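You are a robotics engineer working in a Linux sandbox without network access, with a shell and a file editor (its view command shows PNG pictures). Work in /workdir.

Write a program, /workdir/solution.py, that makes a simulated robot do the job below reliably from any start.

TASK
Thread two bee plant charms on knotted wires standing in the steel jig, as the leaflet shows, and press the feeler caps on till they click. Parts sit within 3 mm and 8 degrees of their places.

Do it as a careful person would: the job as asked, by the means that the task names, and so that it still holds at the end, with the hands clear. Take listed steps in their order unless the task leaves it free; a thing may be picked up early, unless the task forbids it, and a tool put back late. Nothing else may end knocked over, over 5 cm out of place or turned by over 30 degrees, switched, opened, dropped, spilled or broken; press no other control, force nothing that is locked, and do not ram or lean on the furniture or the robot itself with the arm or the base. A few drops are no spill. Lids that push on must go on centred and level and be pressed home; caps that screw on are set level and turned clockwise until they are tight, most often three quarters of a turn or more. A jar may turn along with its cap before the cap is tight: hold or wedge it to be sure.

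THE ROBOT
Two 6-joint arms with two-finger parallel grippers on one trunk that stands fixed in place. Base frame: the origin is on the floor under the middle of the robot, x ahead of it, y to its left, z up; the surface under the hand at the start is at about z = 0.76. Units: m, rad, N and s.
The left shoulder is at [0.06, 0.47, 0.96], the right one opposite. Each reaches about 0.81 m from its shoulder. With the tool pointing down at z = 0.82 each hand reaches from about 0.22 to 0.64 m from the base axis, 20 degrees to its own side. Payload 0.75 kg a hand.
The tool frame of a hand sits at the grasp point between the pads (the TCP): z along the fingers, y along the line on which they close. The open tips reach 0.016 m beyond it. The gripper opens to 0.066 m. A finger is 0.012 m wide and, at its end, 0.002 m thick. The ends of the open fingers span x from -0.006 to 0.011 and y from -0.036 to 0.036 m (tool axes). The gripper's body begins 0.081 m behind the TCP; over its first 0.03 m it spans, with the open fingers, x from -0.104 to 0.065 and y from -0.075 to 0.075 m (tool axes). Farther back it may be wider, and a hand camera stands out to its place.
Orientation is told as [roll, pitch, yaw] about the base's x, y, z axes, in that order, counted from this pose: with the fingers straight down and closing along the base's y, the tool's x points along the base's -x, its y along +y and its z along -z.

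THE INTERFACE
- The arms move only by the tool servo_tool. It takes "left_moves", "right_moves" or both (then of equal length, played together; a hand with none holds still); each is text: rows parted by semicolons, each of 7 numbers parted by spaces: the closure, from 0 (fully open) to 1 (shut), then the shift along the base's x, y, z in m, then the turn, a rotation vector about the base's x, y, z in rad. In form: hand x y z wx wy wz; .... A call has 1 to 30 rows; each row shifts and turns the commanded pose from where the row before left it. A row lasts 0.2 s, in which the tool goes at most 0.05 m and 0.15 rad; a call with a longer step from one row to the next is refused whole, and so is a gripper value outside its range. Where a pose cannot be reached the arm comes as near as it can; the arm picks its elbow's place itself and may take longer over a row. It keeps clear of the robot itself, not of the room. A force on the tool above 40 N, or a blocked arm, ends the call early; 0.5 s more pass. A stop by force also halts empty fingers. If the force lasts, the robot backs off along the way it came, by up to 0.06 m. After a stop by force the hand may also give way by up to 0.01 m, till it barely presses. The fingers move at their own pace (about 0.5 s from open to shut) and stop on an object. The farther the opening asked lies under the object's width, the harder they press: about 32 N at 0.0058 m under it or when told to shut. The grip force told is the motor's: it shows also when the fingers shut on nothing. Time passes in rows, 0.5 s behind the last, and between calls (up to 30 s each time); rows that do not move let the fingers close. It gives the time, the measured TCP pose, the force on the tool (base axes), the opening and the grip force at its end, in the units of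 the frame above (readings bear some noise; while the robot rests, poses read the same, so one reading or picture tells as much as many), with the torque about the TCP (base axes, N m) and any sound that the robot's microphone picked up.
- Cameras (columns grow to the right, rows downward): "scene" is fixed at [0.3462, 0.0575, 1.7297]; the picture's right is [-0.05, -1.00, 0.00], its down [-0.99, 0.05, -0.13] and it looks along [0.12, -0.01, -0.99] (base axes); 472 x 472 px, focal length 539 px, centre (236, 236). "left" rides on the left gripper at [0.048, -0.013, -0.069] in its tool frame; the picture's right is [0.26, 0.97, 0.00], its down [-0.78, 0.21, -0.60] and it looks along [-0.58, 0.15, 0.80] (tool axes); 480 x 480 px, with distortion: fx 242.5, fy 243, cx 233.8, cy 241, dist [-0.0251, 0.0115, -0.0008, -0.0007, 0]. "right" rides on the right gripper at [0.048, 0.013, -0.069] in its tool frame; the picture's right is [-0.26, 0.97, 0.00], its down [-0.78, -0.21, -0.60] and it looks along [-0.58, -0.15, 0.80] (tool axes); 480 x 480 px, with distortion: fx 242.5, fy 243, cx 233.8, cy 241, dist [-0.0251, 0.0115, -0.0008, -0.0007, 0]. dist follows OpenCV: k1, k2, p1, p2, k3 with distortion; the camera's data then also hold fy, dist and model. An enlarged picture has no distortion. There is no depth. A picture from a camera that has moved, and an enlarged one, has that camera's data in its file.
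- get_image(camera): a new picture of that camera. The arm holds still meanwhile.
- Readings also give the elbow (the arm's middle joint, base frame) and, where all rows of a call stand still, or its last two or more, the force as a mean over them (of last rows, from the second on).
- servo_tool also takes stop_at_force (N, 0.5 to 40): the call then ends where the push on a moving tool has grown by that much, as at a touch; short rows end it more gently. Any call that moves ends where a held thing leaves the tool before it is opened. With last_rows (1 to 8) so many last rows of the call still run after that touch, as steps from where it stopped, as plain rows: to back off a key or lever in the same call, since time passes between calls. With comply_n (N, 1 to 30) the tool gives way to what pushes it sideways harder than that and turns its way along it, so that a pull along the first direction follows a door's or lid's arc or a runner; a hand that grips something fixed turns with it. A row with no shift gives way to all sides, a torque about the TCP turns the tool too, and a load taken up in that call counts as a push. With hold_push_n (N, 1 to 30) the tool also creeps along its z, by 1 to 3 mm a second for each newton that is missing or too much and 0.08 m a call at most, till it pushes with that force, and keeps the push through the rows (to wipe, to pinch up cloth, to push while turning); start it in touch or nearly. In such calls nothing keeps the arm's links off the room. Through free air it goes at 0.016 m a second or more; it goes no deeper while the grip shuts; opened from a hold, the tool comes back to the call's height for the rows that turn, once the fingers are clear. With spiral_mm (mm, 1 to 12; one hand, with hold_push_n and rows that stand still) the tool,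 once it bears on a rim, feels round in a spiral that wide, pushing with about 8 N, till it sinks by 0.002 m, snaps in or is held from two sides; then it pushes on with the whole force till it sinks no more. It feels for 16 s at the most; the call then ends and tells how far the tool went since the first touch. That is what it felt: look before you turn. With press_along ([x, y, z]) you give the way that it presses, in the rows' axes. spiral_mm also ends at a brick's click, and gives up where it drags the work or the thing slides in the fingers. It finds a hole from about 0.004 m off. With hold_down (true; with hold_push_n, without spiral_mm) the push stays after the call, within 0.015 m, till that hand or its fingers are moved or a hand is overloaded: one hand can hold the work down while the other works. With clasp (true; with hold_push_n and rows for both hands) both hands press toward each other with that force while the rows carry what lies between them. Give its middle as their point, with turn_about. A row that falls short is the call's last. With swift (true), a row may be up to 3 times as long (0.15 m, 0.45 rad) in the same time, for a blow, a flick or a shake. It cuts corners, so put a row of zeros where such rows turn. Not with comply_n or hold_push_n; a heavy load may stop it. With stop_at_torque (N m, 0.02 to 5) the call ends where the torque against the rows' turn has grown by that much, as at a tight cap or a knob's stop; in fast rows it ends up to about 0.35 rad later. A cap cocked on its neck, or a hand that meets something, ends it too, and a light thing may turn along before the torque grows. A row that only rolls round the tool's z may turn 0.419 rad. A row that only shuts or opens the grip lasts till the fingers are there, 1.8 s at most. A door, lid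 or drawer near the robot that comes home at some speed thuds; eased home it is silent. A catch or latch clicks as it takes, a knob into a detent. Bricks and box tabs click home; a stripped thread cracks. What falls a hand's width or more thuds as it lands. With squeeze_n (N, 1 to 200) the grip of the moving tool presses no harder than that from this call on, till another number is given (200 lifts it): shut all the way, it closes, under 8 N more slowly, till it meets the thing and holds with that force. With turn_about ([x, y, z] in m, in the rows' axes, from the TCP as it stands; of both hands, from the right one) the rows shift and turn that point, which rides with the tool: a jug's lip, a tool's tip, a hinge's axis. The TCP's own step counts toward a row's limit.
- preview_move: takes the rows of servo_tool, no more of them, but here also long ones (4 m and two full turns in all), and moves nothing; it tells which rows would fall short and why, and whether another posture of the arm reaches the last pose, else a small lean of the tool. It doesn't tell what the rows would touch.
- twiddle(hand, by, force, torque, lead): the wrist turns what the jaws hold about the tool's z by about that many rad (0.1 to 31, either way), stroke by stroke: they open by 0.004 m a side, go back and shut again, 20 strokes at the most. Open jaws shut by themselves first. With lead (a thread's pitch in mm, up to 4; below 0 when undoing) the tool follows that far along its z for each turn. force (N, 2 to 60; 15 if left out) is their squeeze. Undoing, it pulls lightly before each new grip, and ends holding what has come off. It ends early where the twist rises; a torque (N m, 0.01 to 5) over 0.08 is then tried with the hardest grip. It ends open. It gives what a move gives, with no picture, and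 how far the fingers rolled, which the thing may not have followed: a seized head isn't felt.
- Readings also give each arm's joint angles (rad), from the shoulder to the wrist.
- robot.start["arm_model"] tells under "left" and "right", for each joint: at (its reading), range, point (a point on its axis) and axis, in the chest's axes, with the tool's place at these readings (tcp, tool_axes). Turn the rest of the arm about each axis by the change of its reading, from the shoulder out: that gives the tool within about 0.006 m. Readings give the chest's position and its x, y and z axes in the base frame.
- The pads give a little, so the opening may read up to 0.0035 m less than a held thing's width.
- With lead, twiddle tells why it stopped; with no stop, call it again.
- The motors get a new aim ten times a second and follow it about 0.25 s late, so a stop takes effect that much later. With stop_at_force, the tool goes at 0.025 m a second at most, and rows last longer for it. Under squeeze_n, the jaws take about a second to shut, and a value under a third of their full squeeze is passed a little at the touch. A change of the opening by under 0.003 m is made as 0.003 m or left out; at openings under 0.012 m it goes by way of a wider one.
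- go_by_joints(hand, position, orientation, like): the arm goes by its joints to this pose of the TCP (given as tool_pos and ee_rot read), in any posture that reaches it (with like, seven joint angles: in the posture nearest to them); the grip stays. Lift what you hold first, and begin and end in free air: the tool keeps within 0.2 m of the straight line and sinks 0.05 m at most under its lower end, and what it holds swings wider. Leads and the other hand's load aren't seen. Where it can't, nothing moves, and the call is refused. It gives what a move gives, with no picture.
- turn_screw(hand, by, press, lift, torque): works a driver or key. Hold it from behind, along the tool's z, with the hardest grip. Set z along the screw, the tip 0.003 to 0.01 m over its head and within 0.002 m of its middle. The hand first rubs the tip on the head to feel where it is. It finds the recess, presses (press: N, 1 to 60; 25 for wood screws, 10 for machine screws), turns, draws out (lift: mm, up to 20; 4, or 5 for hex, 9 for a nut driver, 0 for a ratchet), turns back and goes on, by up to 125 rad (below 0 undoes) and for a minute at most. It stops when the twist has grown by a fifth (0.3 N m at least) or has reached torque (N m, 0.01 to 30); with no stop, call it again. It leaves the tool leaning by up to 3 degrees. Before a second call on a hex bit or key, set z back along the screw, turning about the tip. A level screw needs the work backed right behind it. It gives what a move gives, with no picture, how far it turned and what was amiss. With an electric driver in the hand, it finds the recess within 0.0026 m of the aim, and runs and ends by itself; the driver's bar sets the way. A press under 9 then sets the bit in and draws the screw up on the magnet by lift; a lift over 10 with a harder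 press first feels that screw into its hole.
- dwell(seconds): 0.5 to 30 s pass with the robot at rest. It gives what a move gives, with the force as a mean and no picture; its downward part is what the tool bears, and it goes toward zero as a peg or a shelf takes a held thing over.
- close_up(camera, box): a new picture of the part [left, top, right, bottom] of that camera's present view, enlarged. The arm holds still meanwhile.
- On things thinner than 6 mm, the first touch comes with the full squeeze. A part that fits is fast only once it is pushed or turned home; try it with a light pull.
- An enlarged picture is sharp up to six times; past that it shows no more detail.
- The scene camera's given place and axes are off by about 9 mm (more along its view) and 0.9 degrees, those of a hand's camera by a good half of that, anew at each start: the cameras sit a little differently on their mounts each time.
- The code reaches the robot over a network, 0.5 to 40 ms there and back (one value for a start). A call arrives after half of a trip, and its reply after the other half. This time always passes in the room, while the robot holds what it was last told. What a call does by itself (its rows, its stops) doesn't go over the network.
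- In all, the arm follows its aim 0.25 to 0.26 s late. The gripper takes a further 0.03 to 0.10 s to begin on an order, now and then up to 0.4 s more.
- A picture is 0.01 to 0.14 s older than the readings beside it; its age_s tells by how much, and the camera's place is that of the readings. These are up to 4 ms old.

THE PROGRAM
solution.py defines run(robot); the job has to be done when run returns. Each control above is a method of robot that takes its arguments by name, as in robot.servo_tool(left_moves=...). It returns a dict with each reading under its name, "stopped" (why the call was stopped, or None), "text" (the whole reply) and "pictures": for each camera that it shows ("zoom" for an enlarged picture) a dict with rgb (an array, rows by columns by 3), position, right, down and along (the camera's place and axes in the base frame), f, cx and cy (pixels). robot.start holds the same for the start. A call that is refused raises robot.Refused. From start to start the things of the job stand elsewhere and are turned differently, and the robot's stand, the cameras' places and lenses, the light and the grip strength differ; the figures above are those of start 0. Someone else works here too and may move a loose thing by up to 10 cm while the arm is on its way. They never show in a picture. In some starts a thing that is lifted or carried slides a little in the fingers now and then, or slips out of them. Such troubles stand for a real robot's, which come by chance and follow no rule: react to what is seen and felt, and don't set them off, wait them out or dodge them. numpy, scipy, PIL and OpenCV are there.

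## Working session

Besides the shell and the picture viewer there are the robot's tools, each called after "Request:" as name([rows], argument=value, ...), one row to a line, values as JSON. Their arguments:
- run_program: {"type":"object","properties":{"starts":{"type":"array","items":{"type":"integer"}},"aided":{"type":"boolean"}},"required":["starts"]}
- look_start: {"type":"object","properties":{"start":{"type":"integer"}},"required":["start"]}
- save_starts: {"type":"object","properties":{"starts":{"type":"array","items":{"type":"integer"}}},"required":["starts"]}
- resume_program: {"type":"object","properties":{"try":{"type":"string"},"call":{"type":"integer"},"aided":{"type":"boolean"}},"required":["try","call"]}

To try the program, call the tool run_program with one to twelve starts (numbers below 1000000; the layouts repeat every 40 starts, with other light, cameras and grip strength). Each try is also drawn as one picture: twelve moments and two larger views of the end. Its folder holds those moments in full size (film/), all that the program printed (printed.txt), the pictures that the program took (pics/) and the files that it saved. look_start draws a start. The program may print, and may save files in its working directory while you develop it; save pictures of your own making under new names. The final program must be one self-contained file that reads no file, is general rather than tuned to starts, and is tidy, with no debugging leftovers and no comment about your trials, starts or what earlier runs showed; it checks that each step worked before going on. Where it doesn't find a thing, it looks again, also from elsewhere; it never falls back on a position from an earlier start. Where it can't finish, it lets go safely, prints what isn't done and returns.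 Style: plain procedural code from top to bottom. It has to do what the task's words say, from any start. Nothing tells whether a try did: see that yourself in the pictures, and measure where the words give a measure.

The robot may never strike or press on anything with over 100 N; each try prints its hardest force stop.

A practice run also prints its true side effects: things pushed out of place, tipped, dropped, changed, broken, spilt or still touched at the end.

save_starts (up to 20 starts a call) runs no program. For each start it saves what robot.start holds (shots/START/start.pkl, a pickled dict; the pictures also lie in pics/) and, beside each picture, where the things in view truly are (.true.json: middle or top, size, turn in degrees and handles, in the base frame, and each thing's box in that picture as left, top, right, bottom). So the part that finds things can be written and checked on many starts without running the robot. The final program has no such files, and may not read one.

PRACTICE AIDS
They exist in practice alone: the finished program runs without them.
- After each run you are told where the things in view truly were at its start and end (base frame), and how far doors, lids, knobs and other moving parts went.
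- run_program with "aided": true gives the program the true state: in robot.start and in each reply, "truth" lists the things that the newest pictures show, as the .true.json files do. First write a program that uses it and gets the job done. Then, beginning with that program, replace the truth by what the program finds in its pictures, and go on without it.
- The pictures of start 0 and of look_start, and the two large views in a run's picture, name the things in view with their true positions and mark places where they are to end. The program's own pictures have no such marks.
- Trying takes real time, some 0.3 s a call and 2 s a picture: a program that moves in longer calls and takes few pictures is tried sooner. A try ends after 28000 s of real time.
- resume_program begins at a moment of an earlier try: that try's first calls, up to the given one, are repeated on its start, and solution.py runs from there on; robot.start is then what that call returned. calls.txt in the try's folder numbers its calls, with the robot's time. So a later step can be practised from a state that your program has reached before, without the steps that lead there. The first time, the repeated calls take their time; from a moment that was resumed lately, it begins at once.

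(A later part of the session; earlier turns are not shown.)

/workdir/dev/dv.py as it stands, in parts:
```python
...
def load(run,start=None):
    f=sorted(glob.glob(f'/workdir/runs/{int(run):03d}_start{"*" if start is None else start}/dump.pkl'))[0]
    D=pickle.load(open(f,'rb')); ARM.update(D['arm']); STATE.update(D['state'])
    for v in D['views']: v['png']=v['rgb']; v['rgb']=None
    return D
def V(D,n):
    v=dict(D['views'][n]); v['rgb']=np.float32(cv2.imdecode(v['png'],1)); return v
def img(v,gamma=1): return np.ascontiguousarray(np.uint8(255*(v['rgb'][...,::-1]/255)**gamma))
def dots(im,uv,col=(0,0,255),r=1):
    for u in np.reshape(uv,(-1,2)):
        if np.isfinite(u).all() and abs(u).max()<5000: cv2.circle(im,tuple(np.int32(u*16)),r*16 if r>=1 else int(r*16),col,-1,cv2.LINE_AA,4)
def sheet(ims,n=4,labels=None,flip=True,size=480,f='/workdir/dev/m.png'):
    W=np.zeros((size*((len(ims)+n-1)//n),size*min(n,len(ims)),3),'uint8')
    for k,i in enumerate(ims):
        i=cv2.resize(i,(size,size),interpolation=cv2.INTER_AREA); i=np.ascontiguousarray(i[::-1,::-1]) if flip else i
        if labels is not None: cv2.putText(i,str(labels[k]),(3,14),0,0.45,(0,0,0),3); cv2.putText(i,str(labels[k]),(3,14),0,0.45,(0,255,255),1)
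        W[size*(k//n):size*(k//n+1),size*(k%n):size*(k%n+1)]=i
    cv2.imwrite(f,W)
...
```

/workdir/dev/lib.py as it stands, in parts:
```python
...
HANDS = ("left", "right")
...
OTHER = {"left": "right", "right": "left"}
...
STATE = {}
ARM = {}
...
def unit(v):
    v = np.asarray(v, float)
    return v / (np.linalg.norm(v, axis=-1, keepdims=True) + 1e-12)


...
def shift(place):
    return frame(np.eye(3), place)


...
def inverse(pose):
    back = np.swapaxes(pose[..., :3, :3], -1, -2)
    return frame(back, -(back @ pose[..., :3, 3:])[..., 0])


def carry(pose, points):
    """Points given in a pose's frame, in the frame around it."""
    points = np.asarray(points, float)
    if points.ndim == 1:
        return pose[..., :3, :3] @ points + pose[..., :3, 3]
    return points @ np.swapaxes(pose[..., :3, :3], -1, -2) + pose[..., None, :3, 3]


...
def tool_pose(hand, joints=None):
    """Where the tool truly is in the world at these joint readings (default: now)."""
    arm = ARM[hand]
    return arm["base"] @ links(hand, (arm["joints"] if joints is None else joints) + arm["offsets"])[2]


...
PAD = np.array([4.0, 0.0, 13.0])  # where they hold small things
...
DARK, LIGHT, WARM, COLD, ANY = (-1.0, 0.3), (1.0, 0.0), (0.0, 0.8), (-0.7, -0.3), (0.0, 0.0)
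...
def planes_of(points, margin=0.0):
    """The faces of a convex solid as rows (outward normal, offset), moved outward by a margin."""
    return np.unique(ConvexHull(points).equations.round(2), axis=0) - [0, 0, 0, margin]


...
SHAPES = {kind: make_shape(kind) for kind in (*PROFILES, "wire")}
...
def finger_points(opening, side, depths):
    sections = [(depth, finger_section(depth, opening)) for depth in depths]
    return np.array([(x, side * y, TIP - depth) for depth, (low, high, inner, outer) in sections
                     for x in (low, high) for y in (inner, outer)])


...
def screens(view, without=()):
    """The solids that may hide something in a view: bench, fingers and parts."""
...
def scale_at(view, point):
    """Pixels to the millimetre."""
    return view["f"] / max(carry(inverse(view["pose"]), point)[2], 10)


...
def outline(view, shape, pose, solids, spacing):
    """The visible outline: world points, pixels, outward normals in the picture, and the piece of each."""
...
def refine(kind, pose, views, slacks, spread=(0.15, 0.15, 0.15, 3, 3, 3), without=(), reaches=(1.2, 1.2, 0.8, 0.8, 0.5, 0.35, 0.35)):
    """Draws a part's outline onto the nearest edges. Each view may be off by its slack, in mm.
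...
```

View /workdir/dev/m.png

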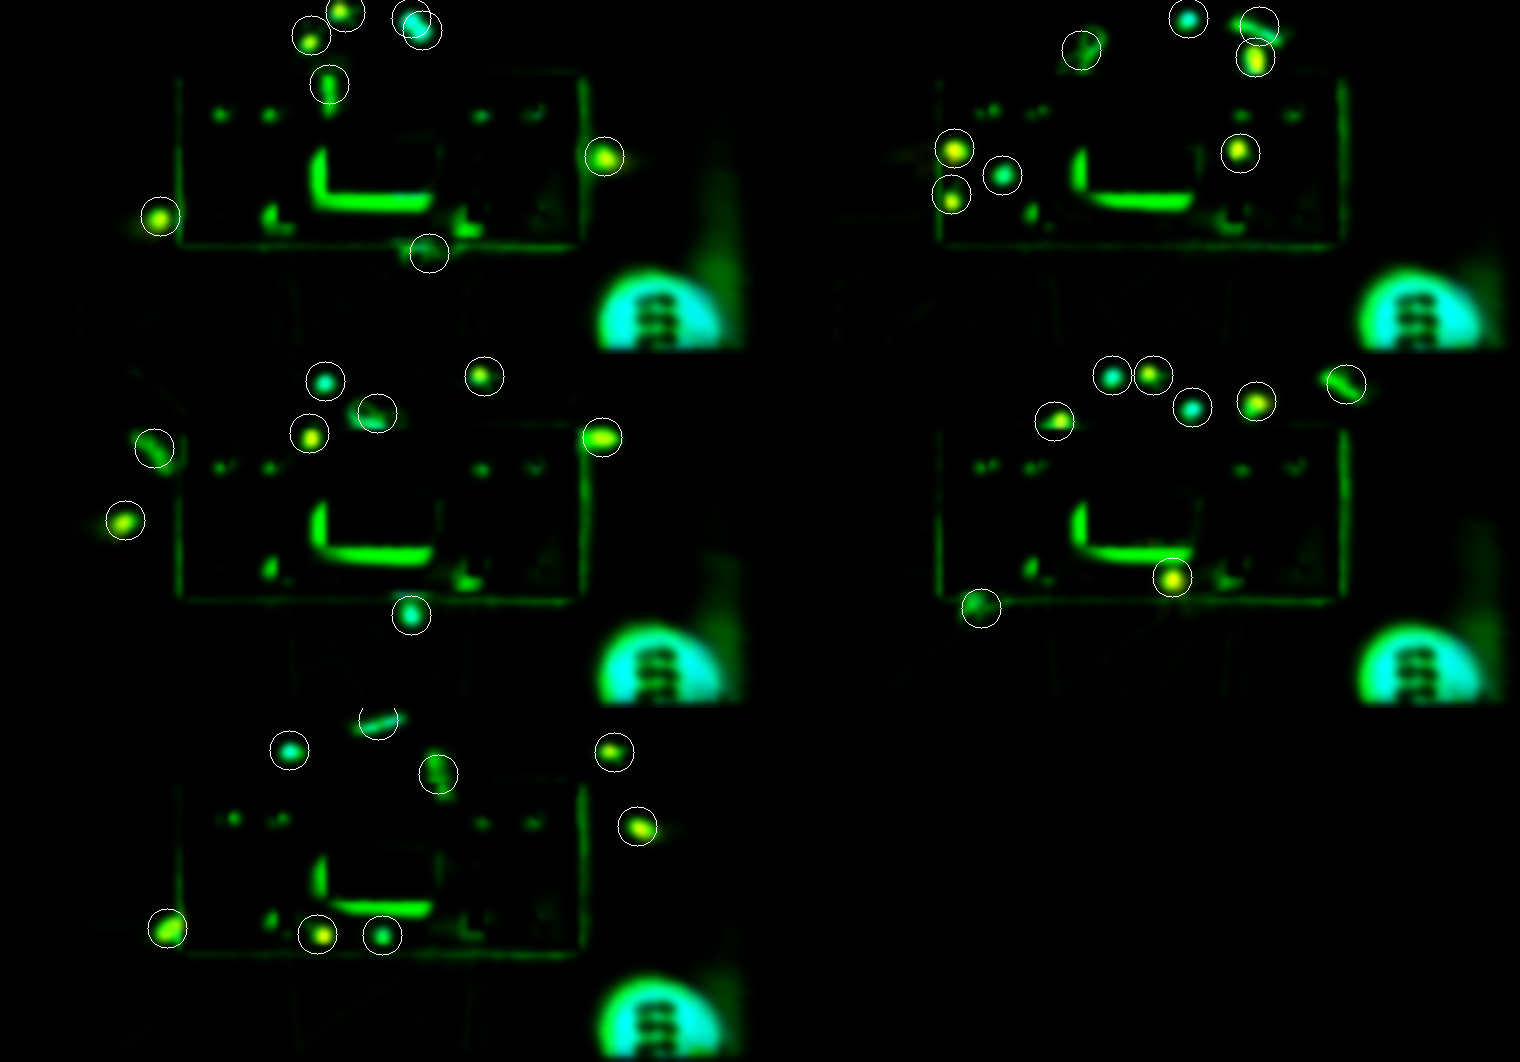

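```bash
cd /workdir/dev; cat > s2.py <<'E'
from dv import *
import sys
ims=[];lab=[]
for s,ns in ((10,(35,37,49,51,67,71)),(4,(34,36,50,52)),(9,(56,74)),(3,(36,50,64,78,96,110)),(1,(36,50,68))):
    D=load(24,s); STATE['things']=[]
    for n in ns:
        v=V(D,n); h=OTHER[v['camera']]; q,op=v['arms'][h]
        for k in HANDS: ARM[k].update(v['cal'][k])
        fingers=[finger_points(op,side,(0,34))-PAD for side in (1,-1)]
        SHAPES["fingers"]=dict(pieces=[(p,DARK,1) for p in fingers],balls=np.array([[0,0,0,15.0]]),solids=[planes_of(p,-0.1) for p in fingers])
        w=dict(v,arms={v['camera']:v['arms'][v['camera']]}); T=tool_pose(h,q)@shift(PAD)
        mk=[m for m in v.get('marks',[]) if m[0]!='wire']
        STATE['things']=[dict(kind=mk[0][0],pose=mk[0][1])] if mk else []
        f=refine('fingers',T,[w],[2.0],(1e-3,)*6,reaches=(2.5,2.5,1.5,1,0.7,0.5,0.35))
        side=carry(inverse(T),v['pose'][:3,3])
        print(s,n,mk[0][0] if mk else '','from',unit(side),'finger off',f['offsets'][0],round(f['score'],2),'bead off',mk[0][2] if mk else '')
        im=img(v,0.6); px=outline(w,SHAPES['fingers'],T,screens(w),0.7)[1]; dots(im,px+f['offsets'][0]*scale_at(v,T[:3,3]),(0,0,255),1); ims.append(im); lab.append((s,n))
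sheet([ims[i] for i in (0,2,4,6,10,11,13,17)],4,[lab[i] for i in (0,2,4,6,10,11,13,17)])
E
OMP_NUM_THREADS=1 python s2.py
```

```text
10 35 tail from [-0.46 -0.62  0.64] finger off [ 1.3  -0.42] 0.77 bead off [ 0.06 -1.29]
10 37 tail from [-0.54 -0.6   0.59] finger off [ 1.14 -0.83] 0.74 bead off [-0.01 -1.61]
10 49 body from [-0.72 -0.46  0.53] finger off [-0.2  -1.57] 0.69 bead off [ 0.15 -0.26]
10 51 body from [-0.72 -0.5   0.48] finger off [-0.31 -1.61] 0.71 bead off [-0.13 -0.55]
10 67 collar from [-0.41 -0.18  0.89] finger off [1.13 0.04] 0.63 bead off [ 0.9  -0.27]
10 71 collar from [-0.53 -0.14  0.84] finger off [ 1.39 -0.07] 0.63 bead off [ 1.28 -0.4 ]
4 34 tail from [-0.18 -0.97  0.15] finger off [-0.49 -0.87] 0.81 bead off [-0.38  0.29]
4 36 tail from [-0.26 -0.96  0.12] finger off [-0.99 -0.76] 0.74 bead off [-0.68  0.43]
4 50 body from [ 0.04 -0.96  0.28] finger off [-0.34 -1.15] 0.86 bead off [ 0.08 -1.11]
4 52 body from [-0.03 -0.96  0.27] finger off [-0.4  -1.59] 0.92 bead off [ 0.35 -1.42]
9 56 body from [ 0.01 -0.99  0.11] finger off [-0.01 -1.22] 0.91 bead off [ 0.17 -0.71]
9 74 collar from [-0.5   0.34  0.8 ] finger off [ 0.28 -1.24] 0.72 bead off [ 0.14 -0.81]
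3 36 tail from [-0.07 -0.98  0.19] finger off [-0.22 -0.86] 0.92 bead off [ 1.2 -0.4]
3 50 body from [ 0.07 -0.98  0.18] finger off [ 0.32 -0.99] 0.8 bead off [ 0.2  -1.72]
3 64 collar from [-0.21 -0.93  0.31] finger off [-0.74 -1.79] 0.64 bead off [-0.81 -0.98]
3 78 wings from [-0.14 -0.96  0.25] finger off [-0.23  0.44] 0.84 bead off [-0.49  0.21]
3 96 head from [-0.75 -0.14  0.65] finger off [ 1.45 -0.29] 0.81 bead off [ 1.35 -0.41]
3 110 cap from [-0.19 -0.91  0.38] finger off [-0.18 -0.74] 0.54 bead off [ 0.9  -0.65]
1 36 tail from [-0.3  -0.86  0.42] finger off [-0.32 -1.56] 0.65 bead off [-0.76  0.29]
1 50 body from [-0.43 -0.74  0.52] finger off [-0.88  0.47] 0.83 bead off [0.69 0.13]
1 68 wings from [-0.55 -0.51  0.66] finger off [-0.78  0.28] 0.41 bead off [-0.67  0.54]
```

View /workdir/dev/m.png

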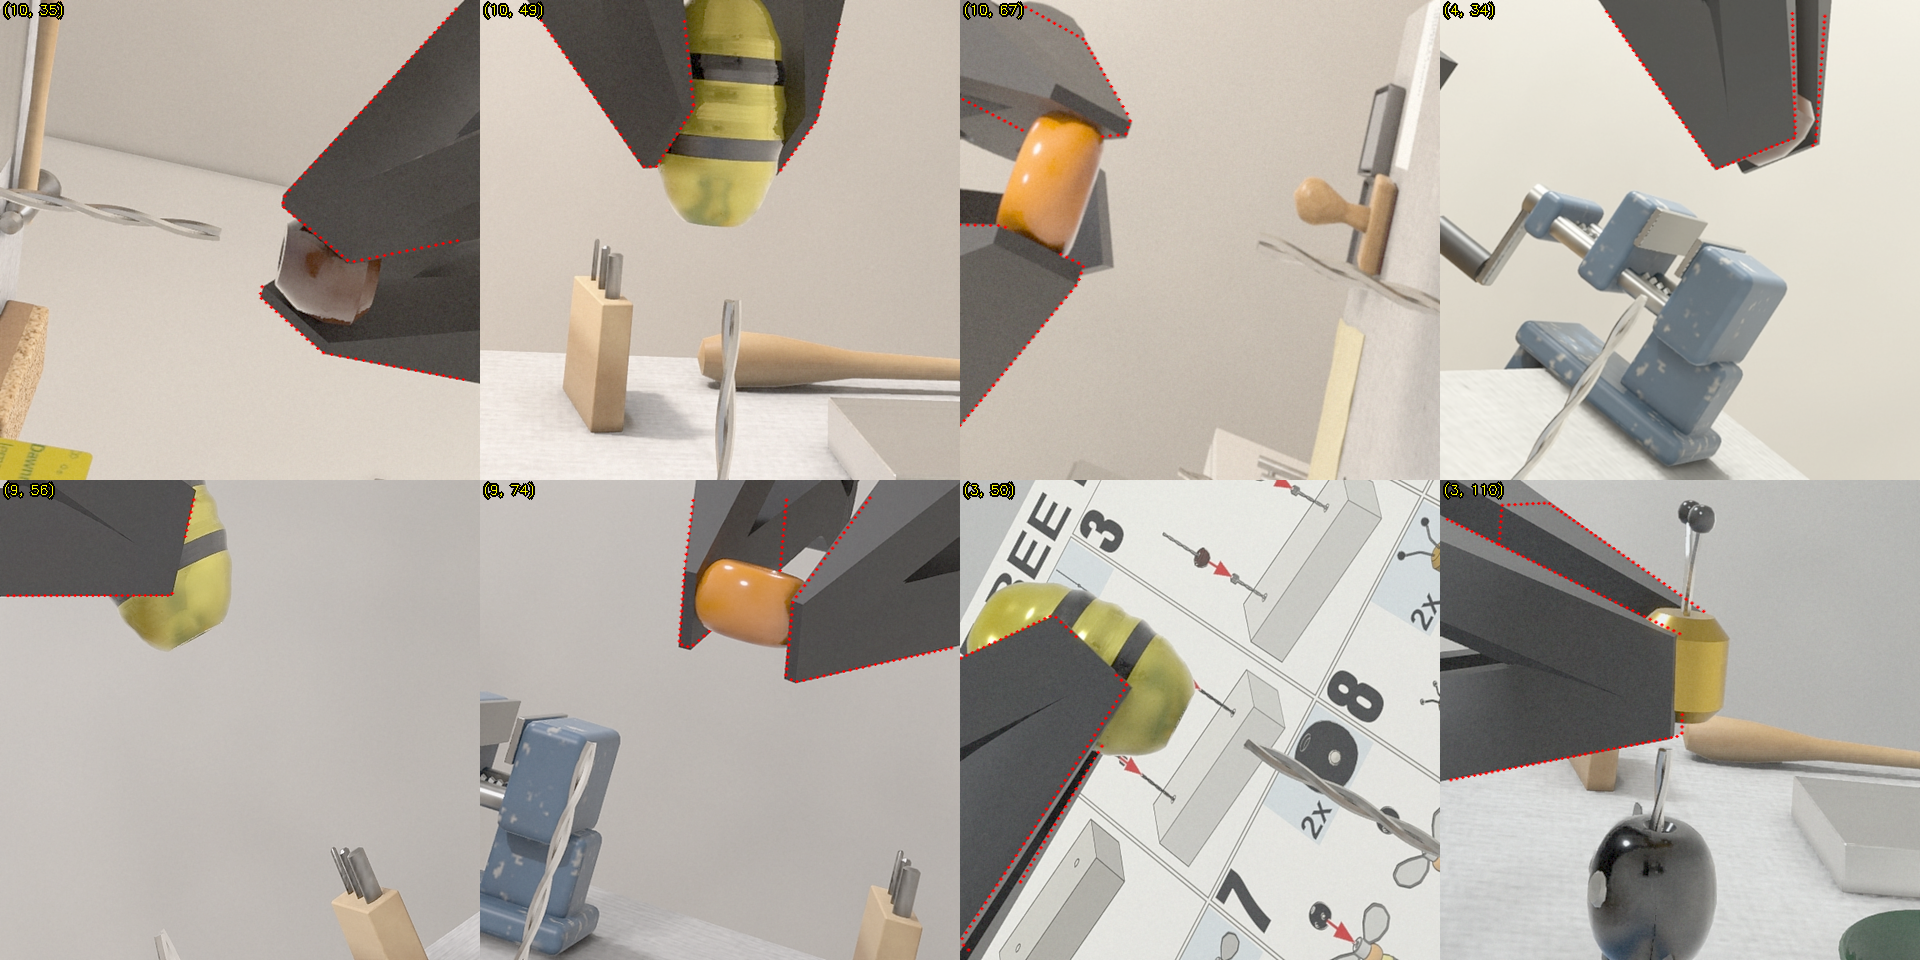

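```bash
cd /workdir; python - <<'E'
import json,glob
seen=set()
for s in range(20):
    for f in glob.glob(f'shots/{s}/pics/*.true.json'):
        T=json.load(open(f))['things']
        yb=[t['centre'][1] for t in T if t['name']=='pin board']
        for t in T:
            c=t['centre']
            if yb and c[0]<0.72 and abs(c[1]-yb[0])<0.46 and not any(k in t['name'] for k in ('bead','eyelet','cap','wire')):
                k=(t['name'],round(c[0]-.495,2),round(c[1]-yb[0],2),tuple(t.get('size',())))
                if k not in seen and t['name'] not in ('pin board','threading jig'): seen.add(k); print(s,k)
E
grep -A0 "KEYS" runs/024_start3/log.txt | cut -c1-150; awk '$1>735 && $1<779' runs/024_start3/log.txt | grep -v "glide" | cut -c1-200; grep "tool z" runs/024_start3/log.txt | tail -3;  grep "at grip" runs/024_start*/log.txt | awk '{$1="";$2="";$3="";print}' | tr '\n' ' '
```

```text
   4.0 v0 KEYS {"right joints allow a turn about the tool's z of": [2.618, -3.316]}
--
 107.5 v18 KEYS {'left_mean force': [-2.62, 1.24, 1.33], 'right_mean force': [1.35, 0.59, 0.39]}
--
 796.0 v116 KEYS {'heard': 'snap'}
 740.0 v105   refit cap [-10.54  96.77  16.72] yaw -155.7 tilt 105.2 [-1.83 -0.72  0.46 -0.54 -0.31 -0.36] 0.8 184
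 745.4 v106   refit cap [-10.26  96.98  16.91] yaw -156.1 tilt 105.0 [ 0.19 -0.17 -0.    0.28  0.21  0.19] 0.81 193
 755.6 v106   at grip cap [0.91 2.26 1.05]
 756.7 v106   shut 9.9 28.9
 761.7 v107   refit cap [-6.46 94.74 50.24] yaw -160.1 tilt 103.8 [ 2.4  -0.31  2.92  1.77 -1.57 -0.1 ] 0.86 45
 761.7 v107 took True
 778.6 v107   watching True
 778.6 v109   refit cap [  7.49  33.06 156.56] yaw 0.1 tilt 0.7 [-0.11 -0.57  0.39 -0.1   0.    0.03] 0.85 67
 778.6 v109   wire [ 13.12  33.06 135.11] yaw -84.0 tilt 1.9 0.8 55 offset [ 1.08 -0.38]
 509.4 v72 tool z [ 0.73 -0.32 -0.61] x [-0.55  0.24 -0.8 ] width 55.0
 645.8 v90 tool z [-0.33  0.51 -0.79] x [ 0.43 -0.67 -0.61] width 13.52
 727.5 v104 tool z [ 0.04 -0.42 -0.91] x [-0.9  -0.41  0.15] width 10.94
   at grip wire [0.07 0.59 0.49]    at grip tail [-0.52 -0.62 0.31]    at grip body [-0.8 0.34 -0.51]    at grip wings [ 0.46 0.01 -0. ]    at grip head [ 0.33 0.03 -0.37]    at grip wire [-0.25 0.39 -0.41]    at grip tail [-0.16 1.47 -0.03]    at grip body [ 0.04 -0.04 0.3 ]    at grip collar [0.31 0.25 0.48]    at grip head [-0.02 -0.49 -0.61]    at grip cap [ 0.83 -0.64 0.54]    at grip wire [-0.55 0.18 -0.02]    at grip tail [ 0.1 -0.58 0.75]    at grip body [ 1.09 -0.27 -0.08]    at grip collar [-0.15 -0.22 -0.86]    at grip head [-0.54 0.42 -1.41]    at grip cap [-0.38 -0.41 0.48]    at grip wire [-0.06 0.11 0.66]    at grip tail [ 0.03 -0.16 0.08]    at grip body [0.04 0.23 0.54]    at grip collar [-0.04 0.29 0.11]    at grip wings [-1.29 -1.05 0.71]    at grip head [-0.79 0.53 -0.61]    at grip cap [0.91 2.26 1.05]    at grip wire [ 0.25 -0.33 0.35]    at grip tail [-0.55 -0.34 -0.51]    at grip body [0.05 0.59 0.17]    at grip collar [-0.2 -0.56 -0.15]    at grip head [ 0.35 -0.22 -1.51]    at grip cap [-0.5 -0.4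 0.23]    at grip wire [0.79 0.4 0.62]    at grip tail [-0.67 -0.2 -2. ]    at grip body [ 0.27 -0.21 0.89]    at grip collar [-0.84 -0.1 0.31]    at grip wings [ 1.6 -0.46 1.61]    at grip head [-0.69 -0.72 -0.3 ]    at grip cap [-0.65 0.78 0.21] 
```

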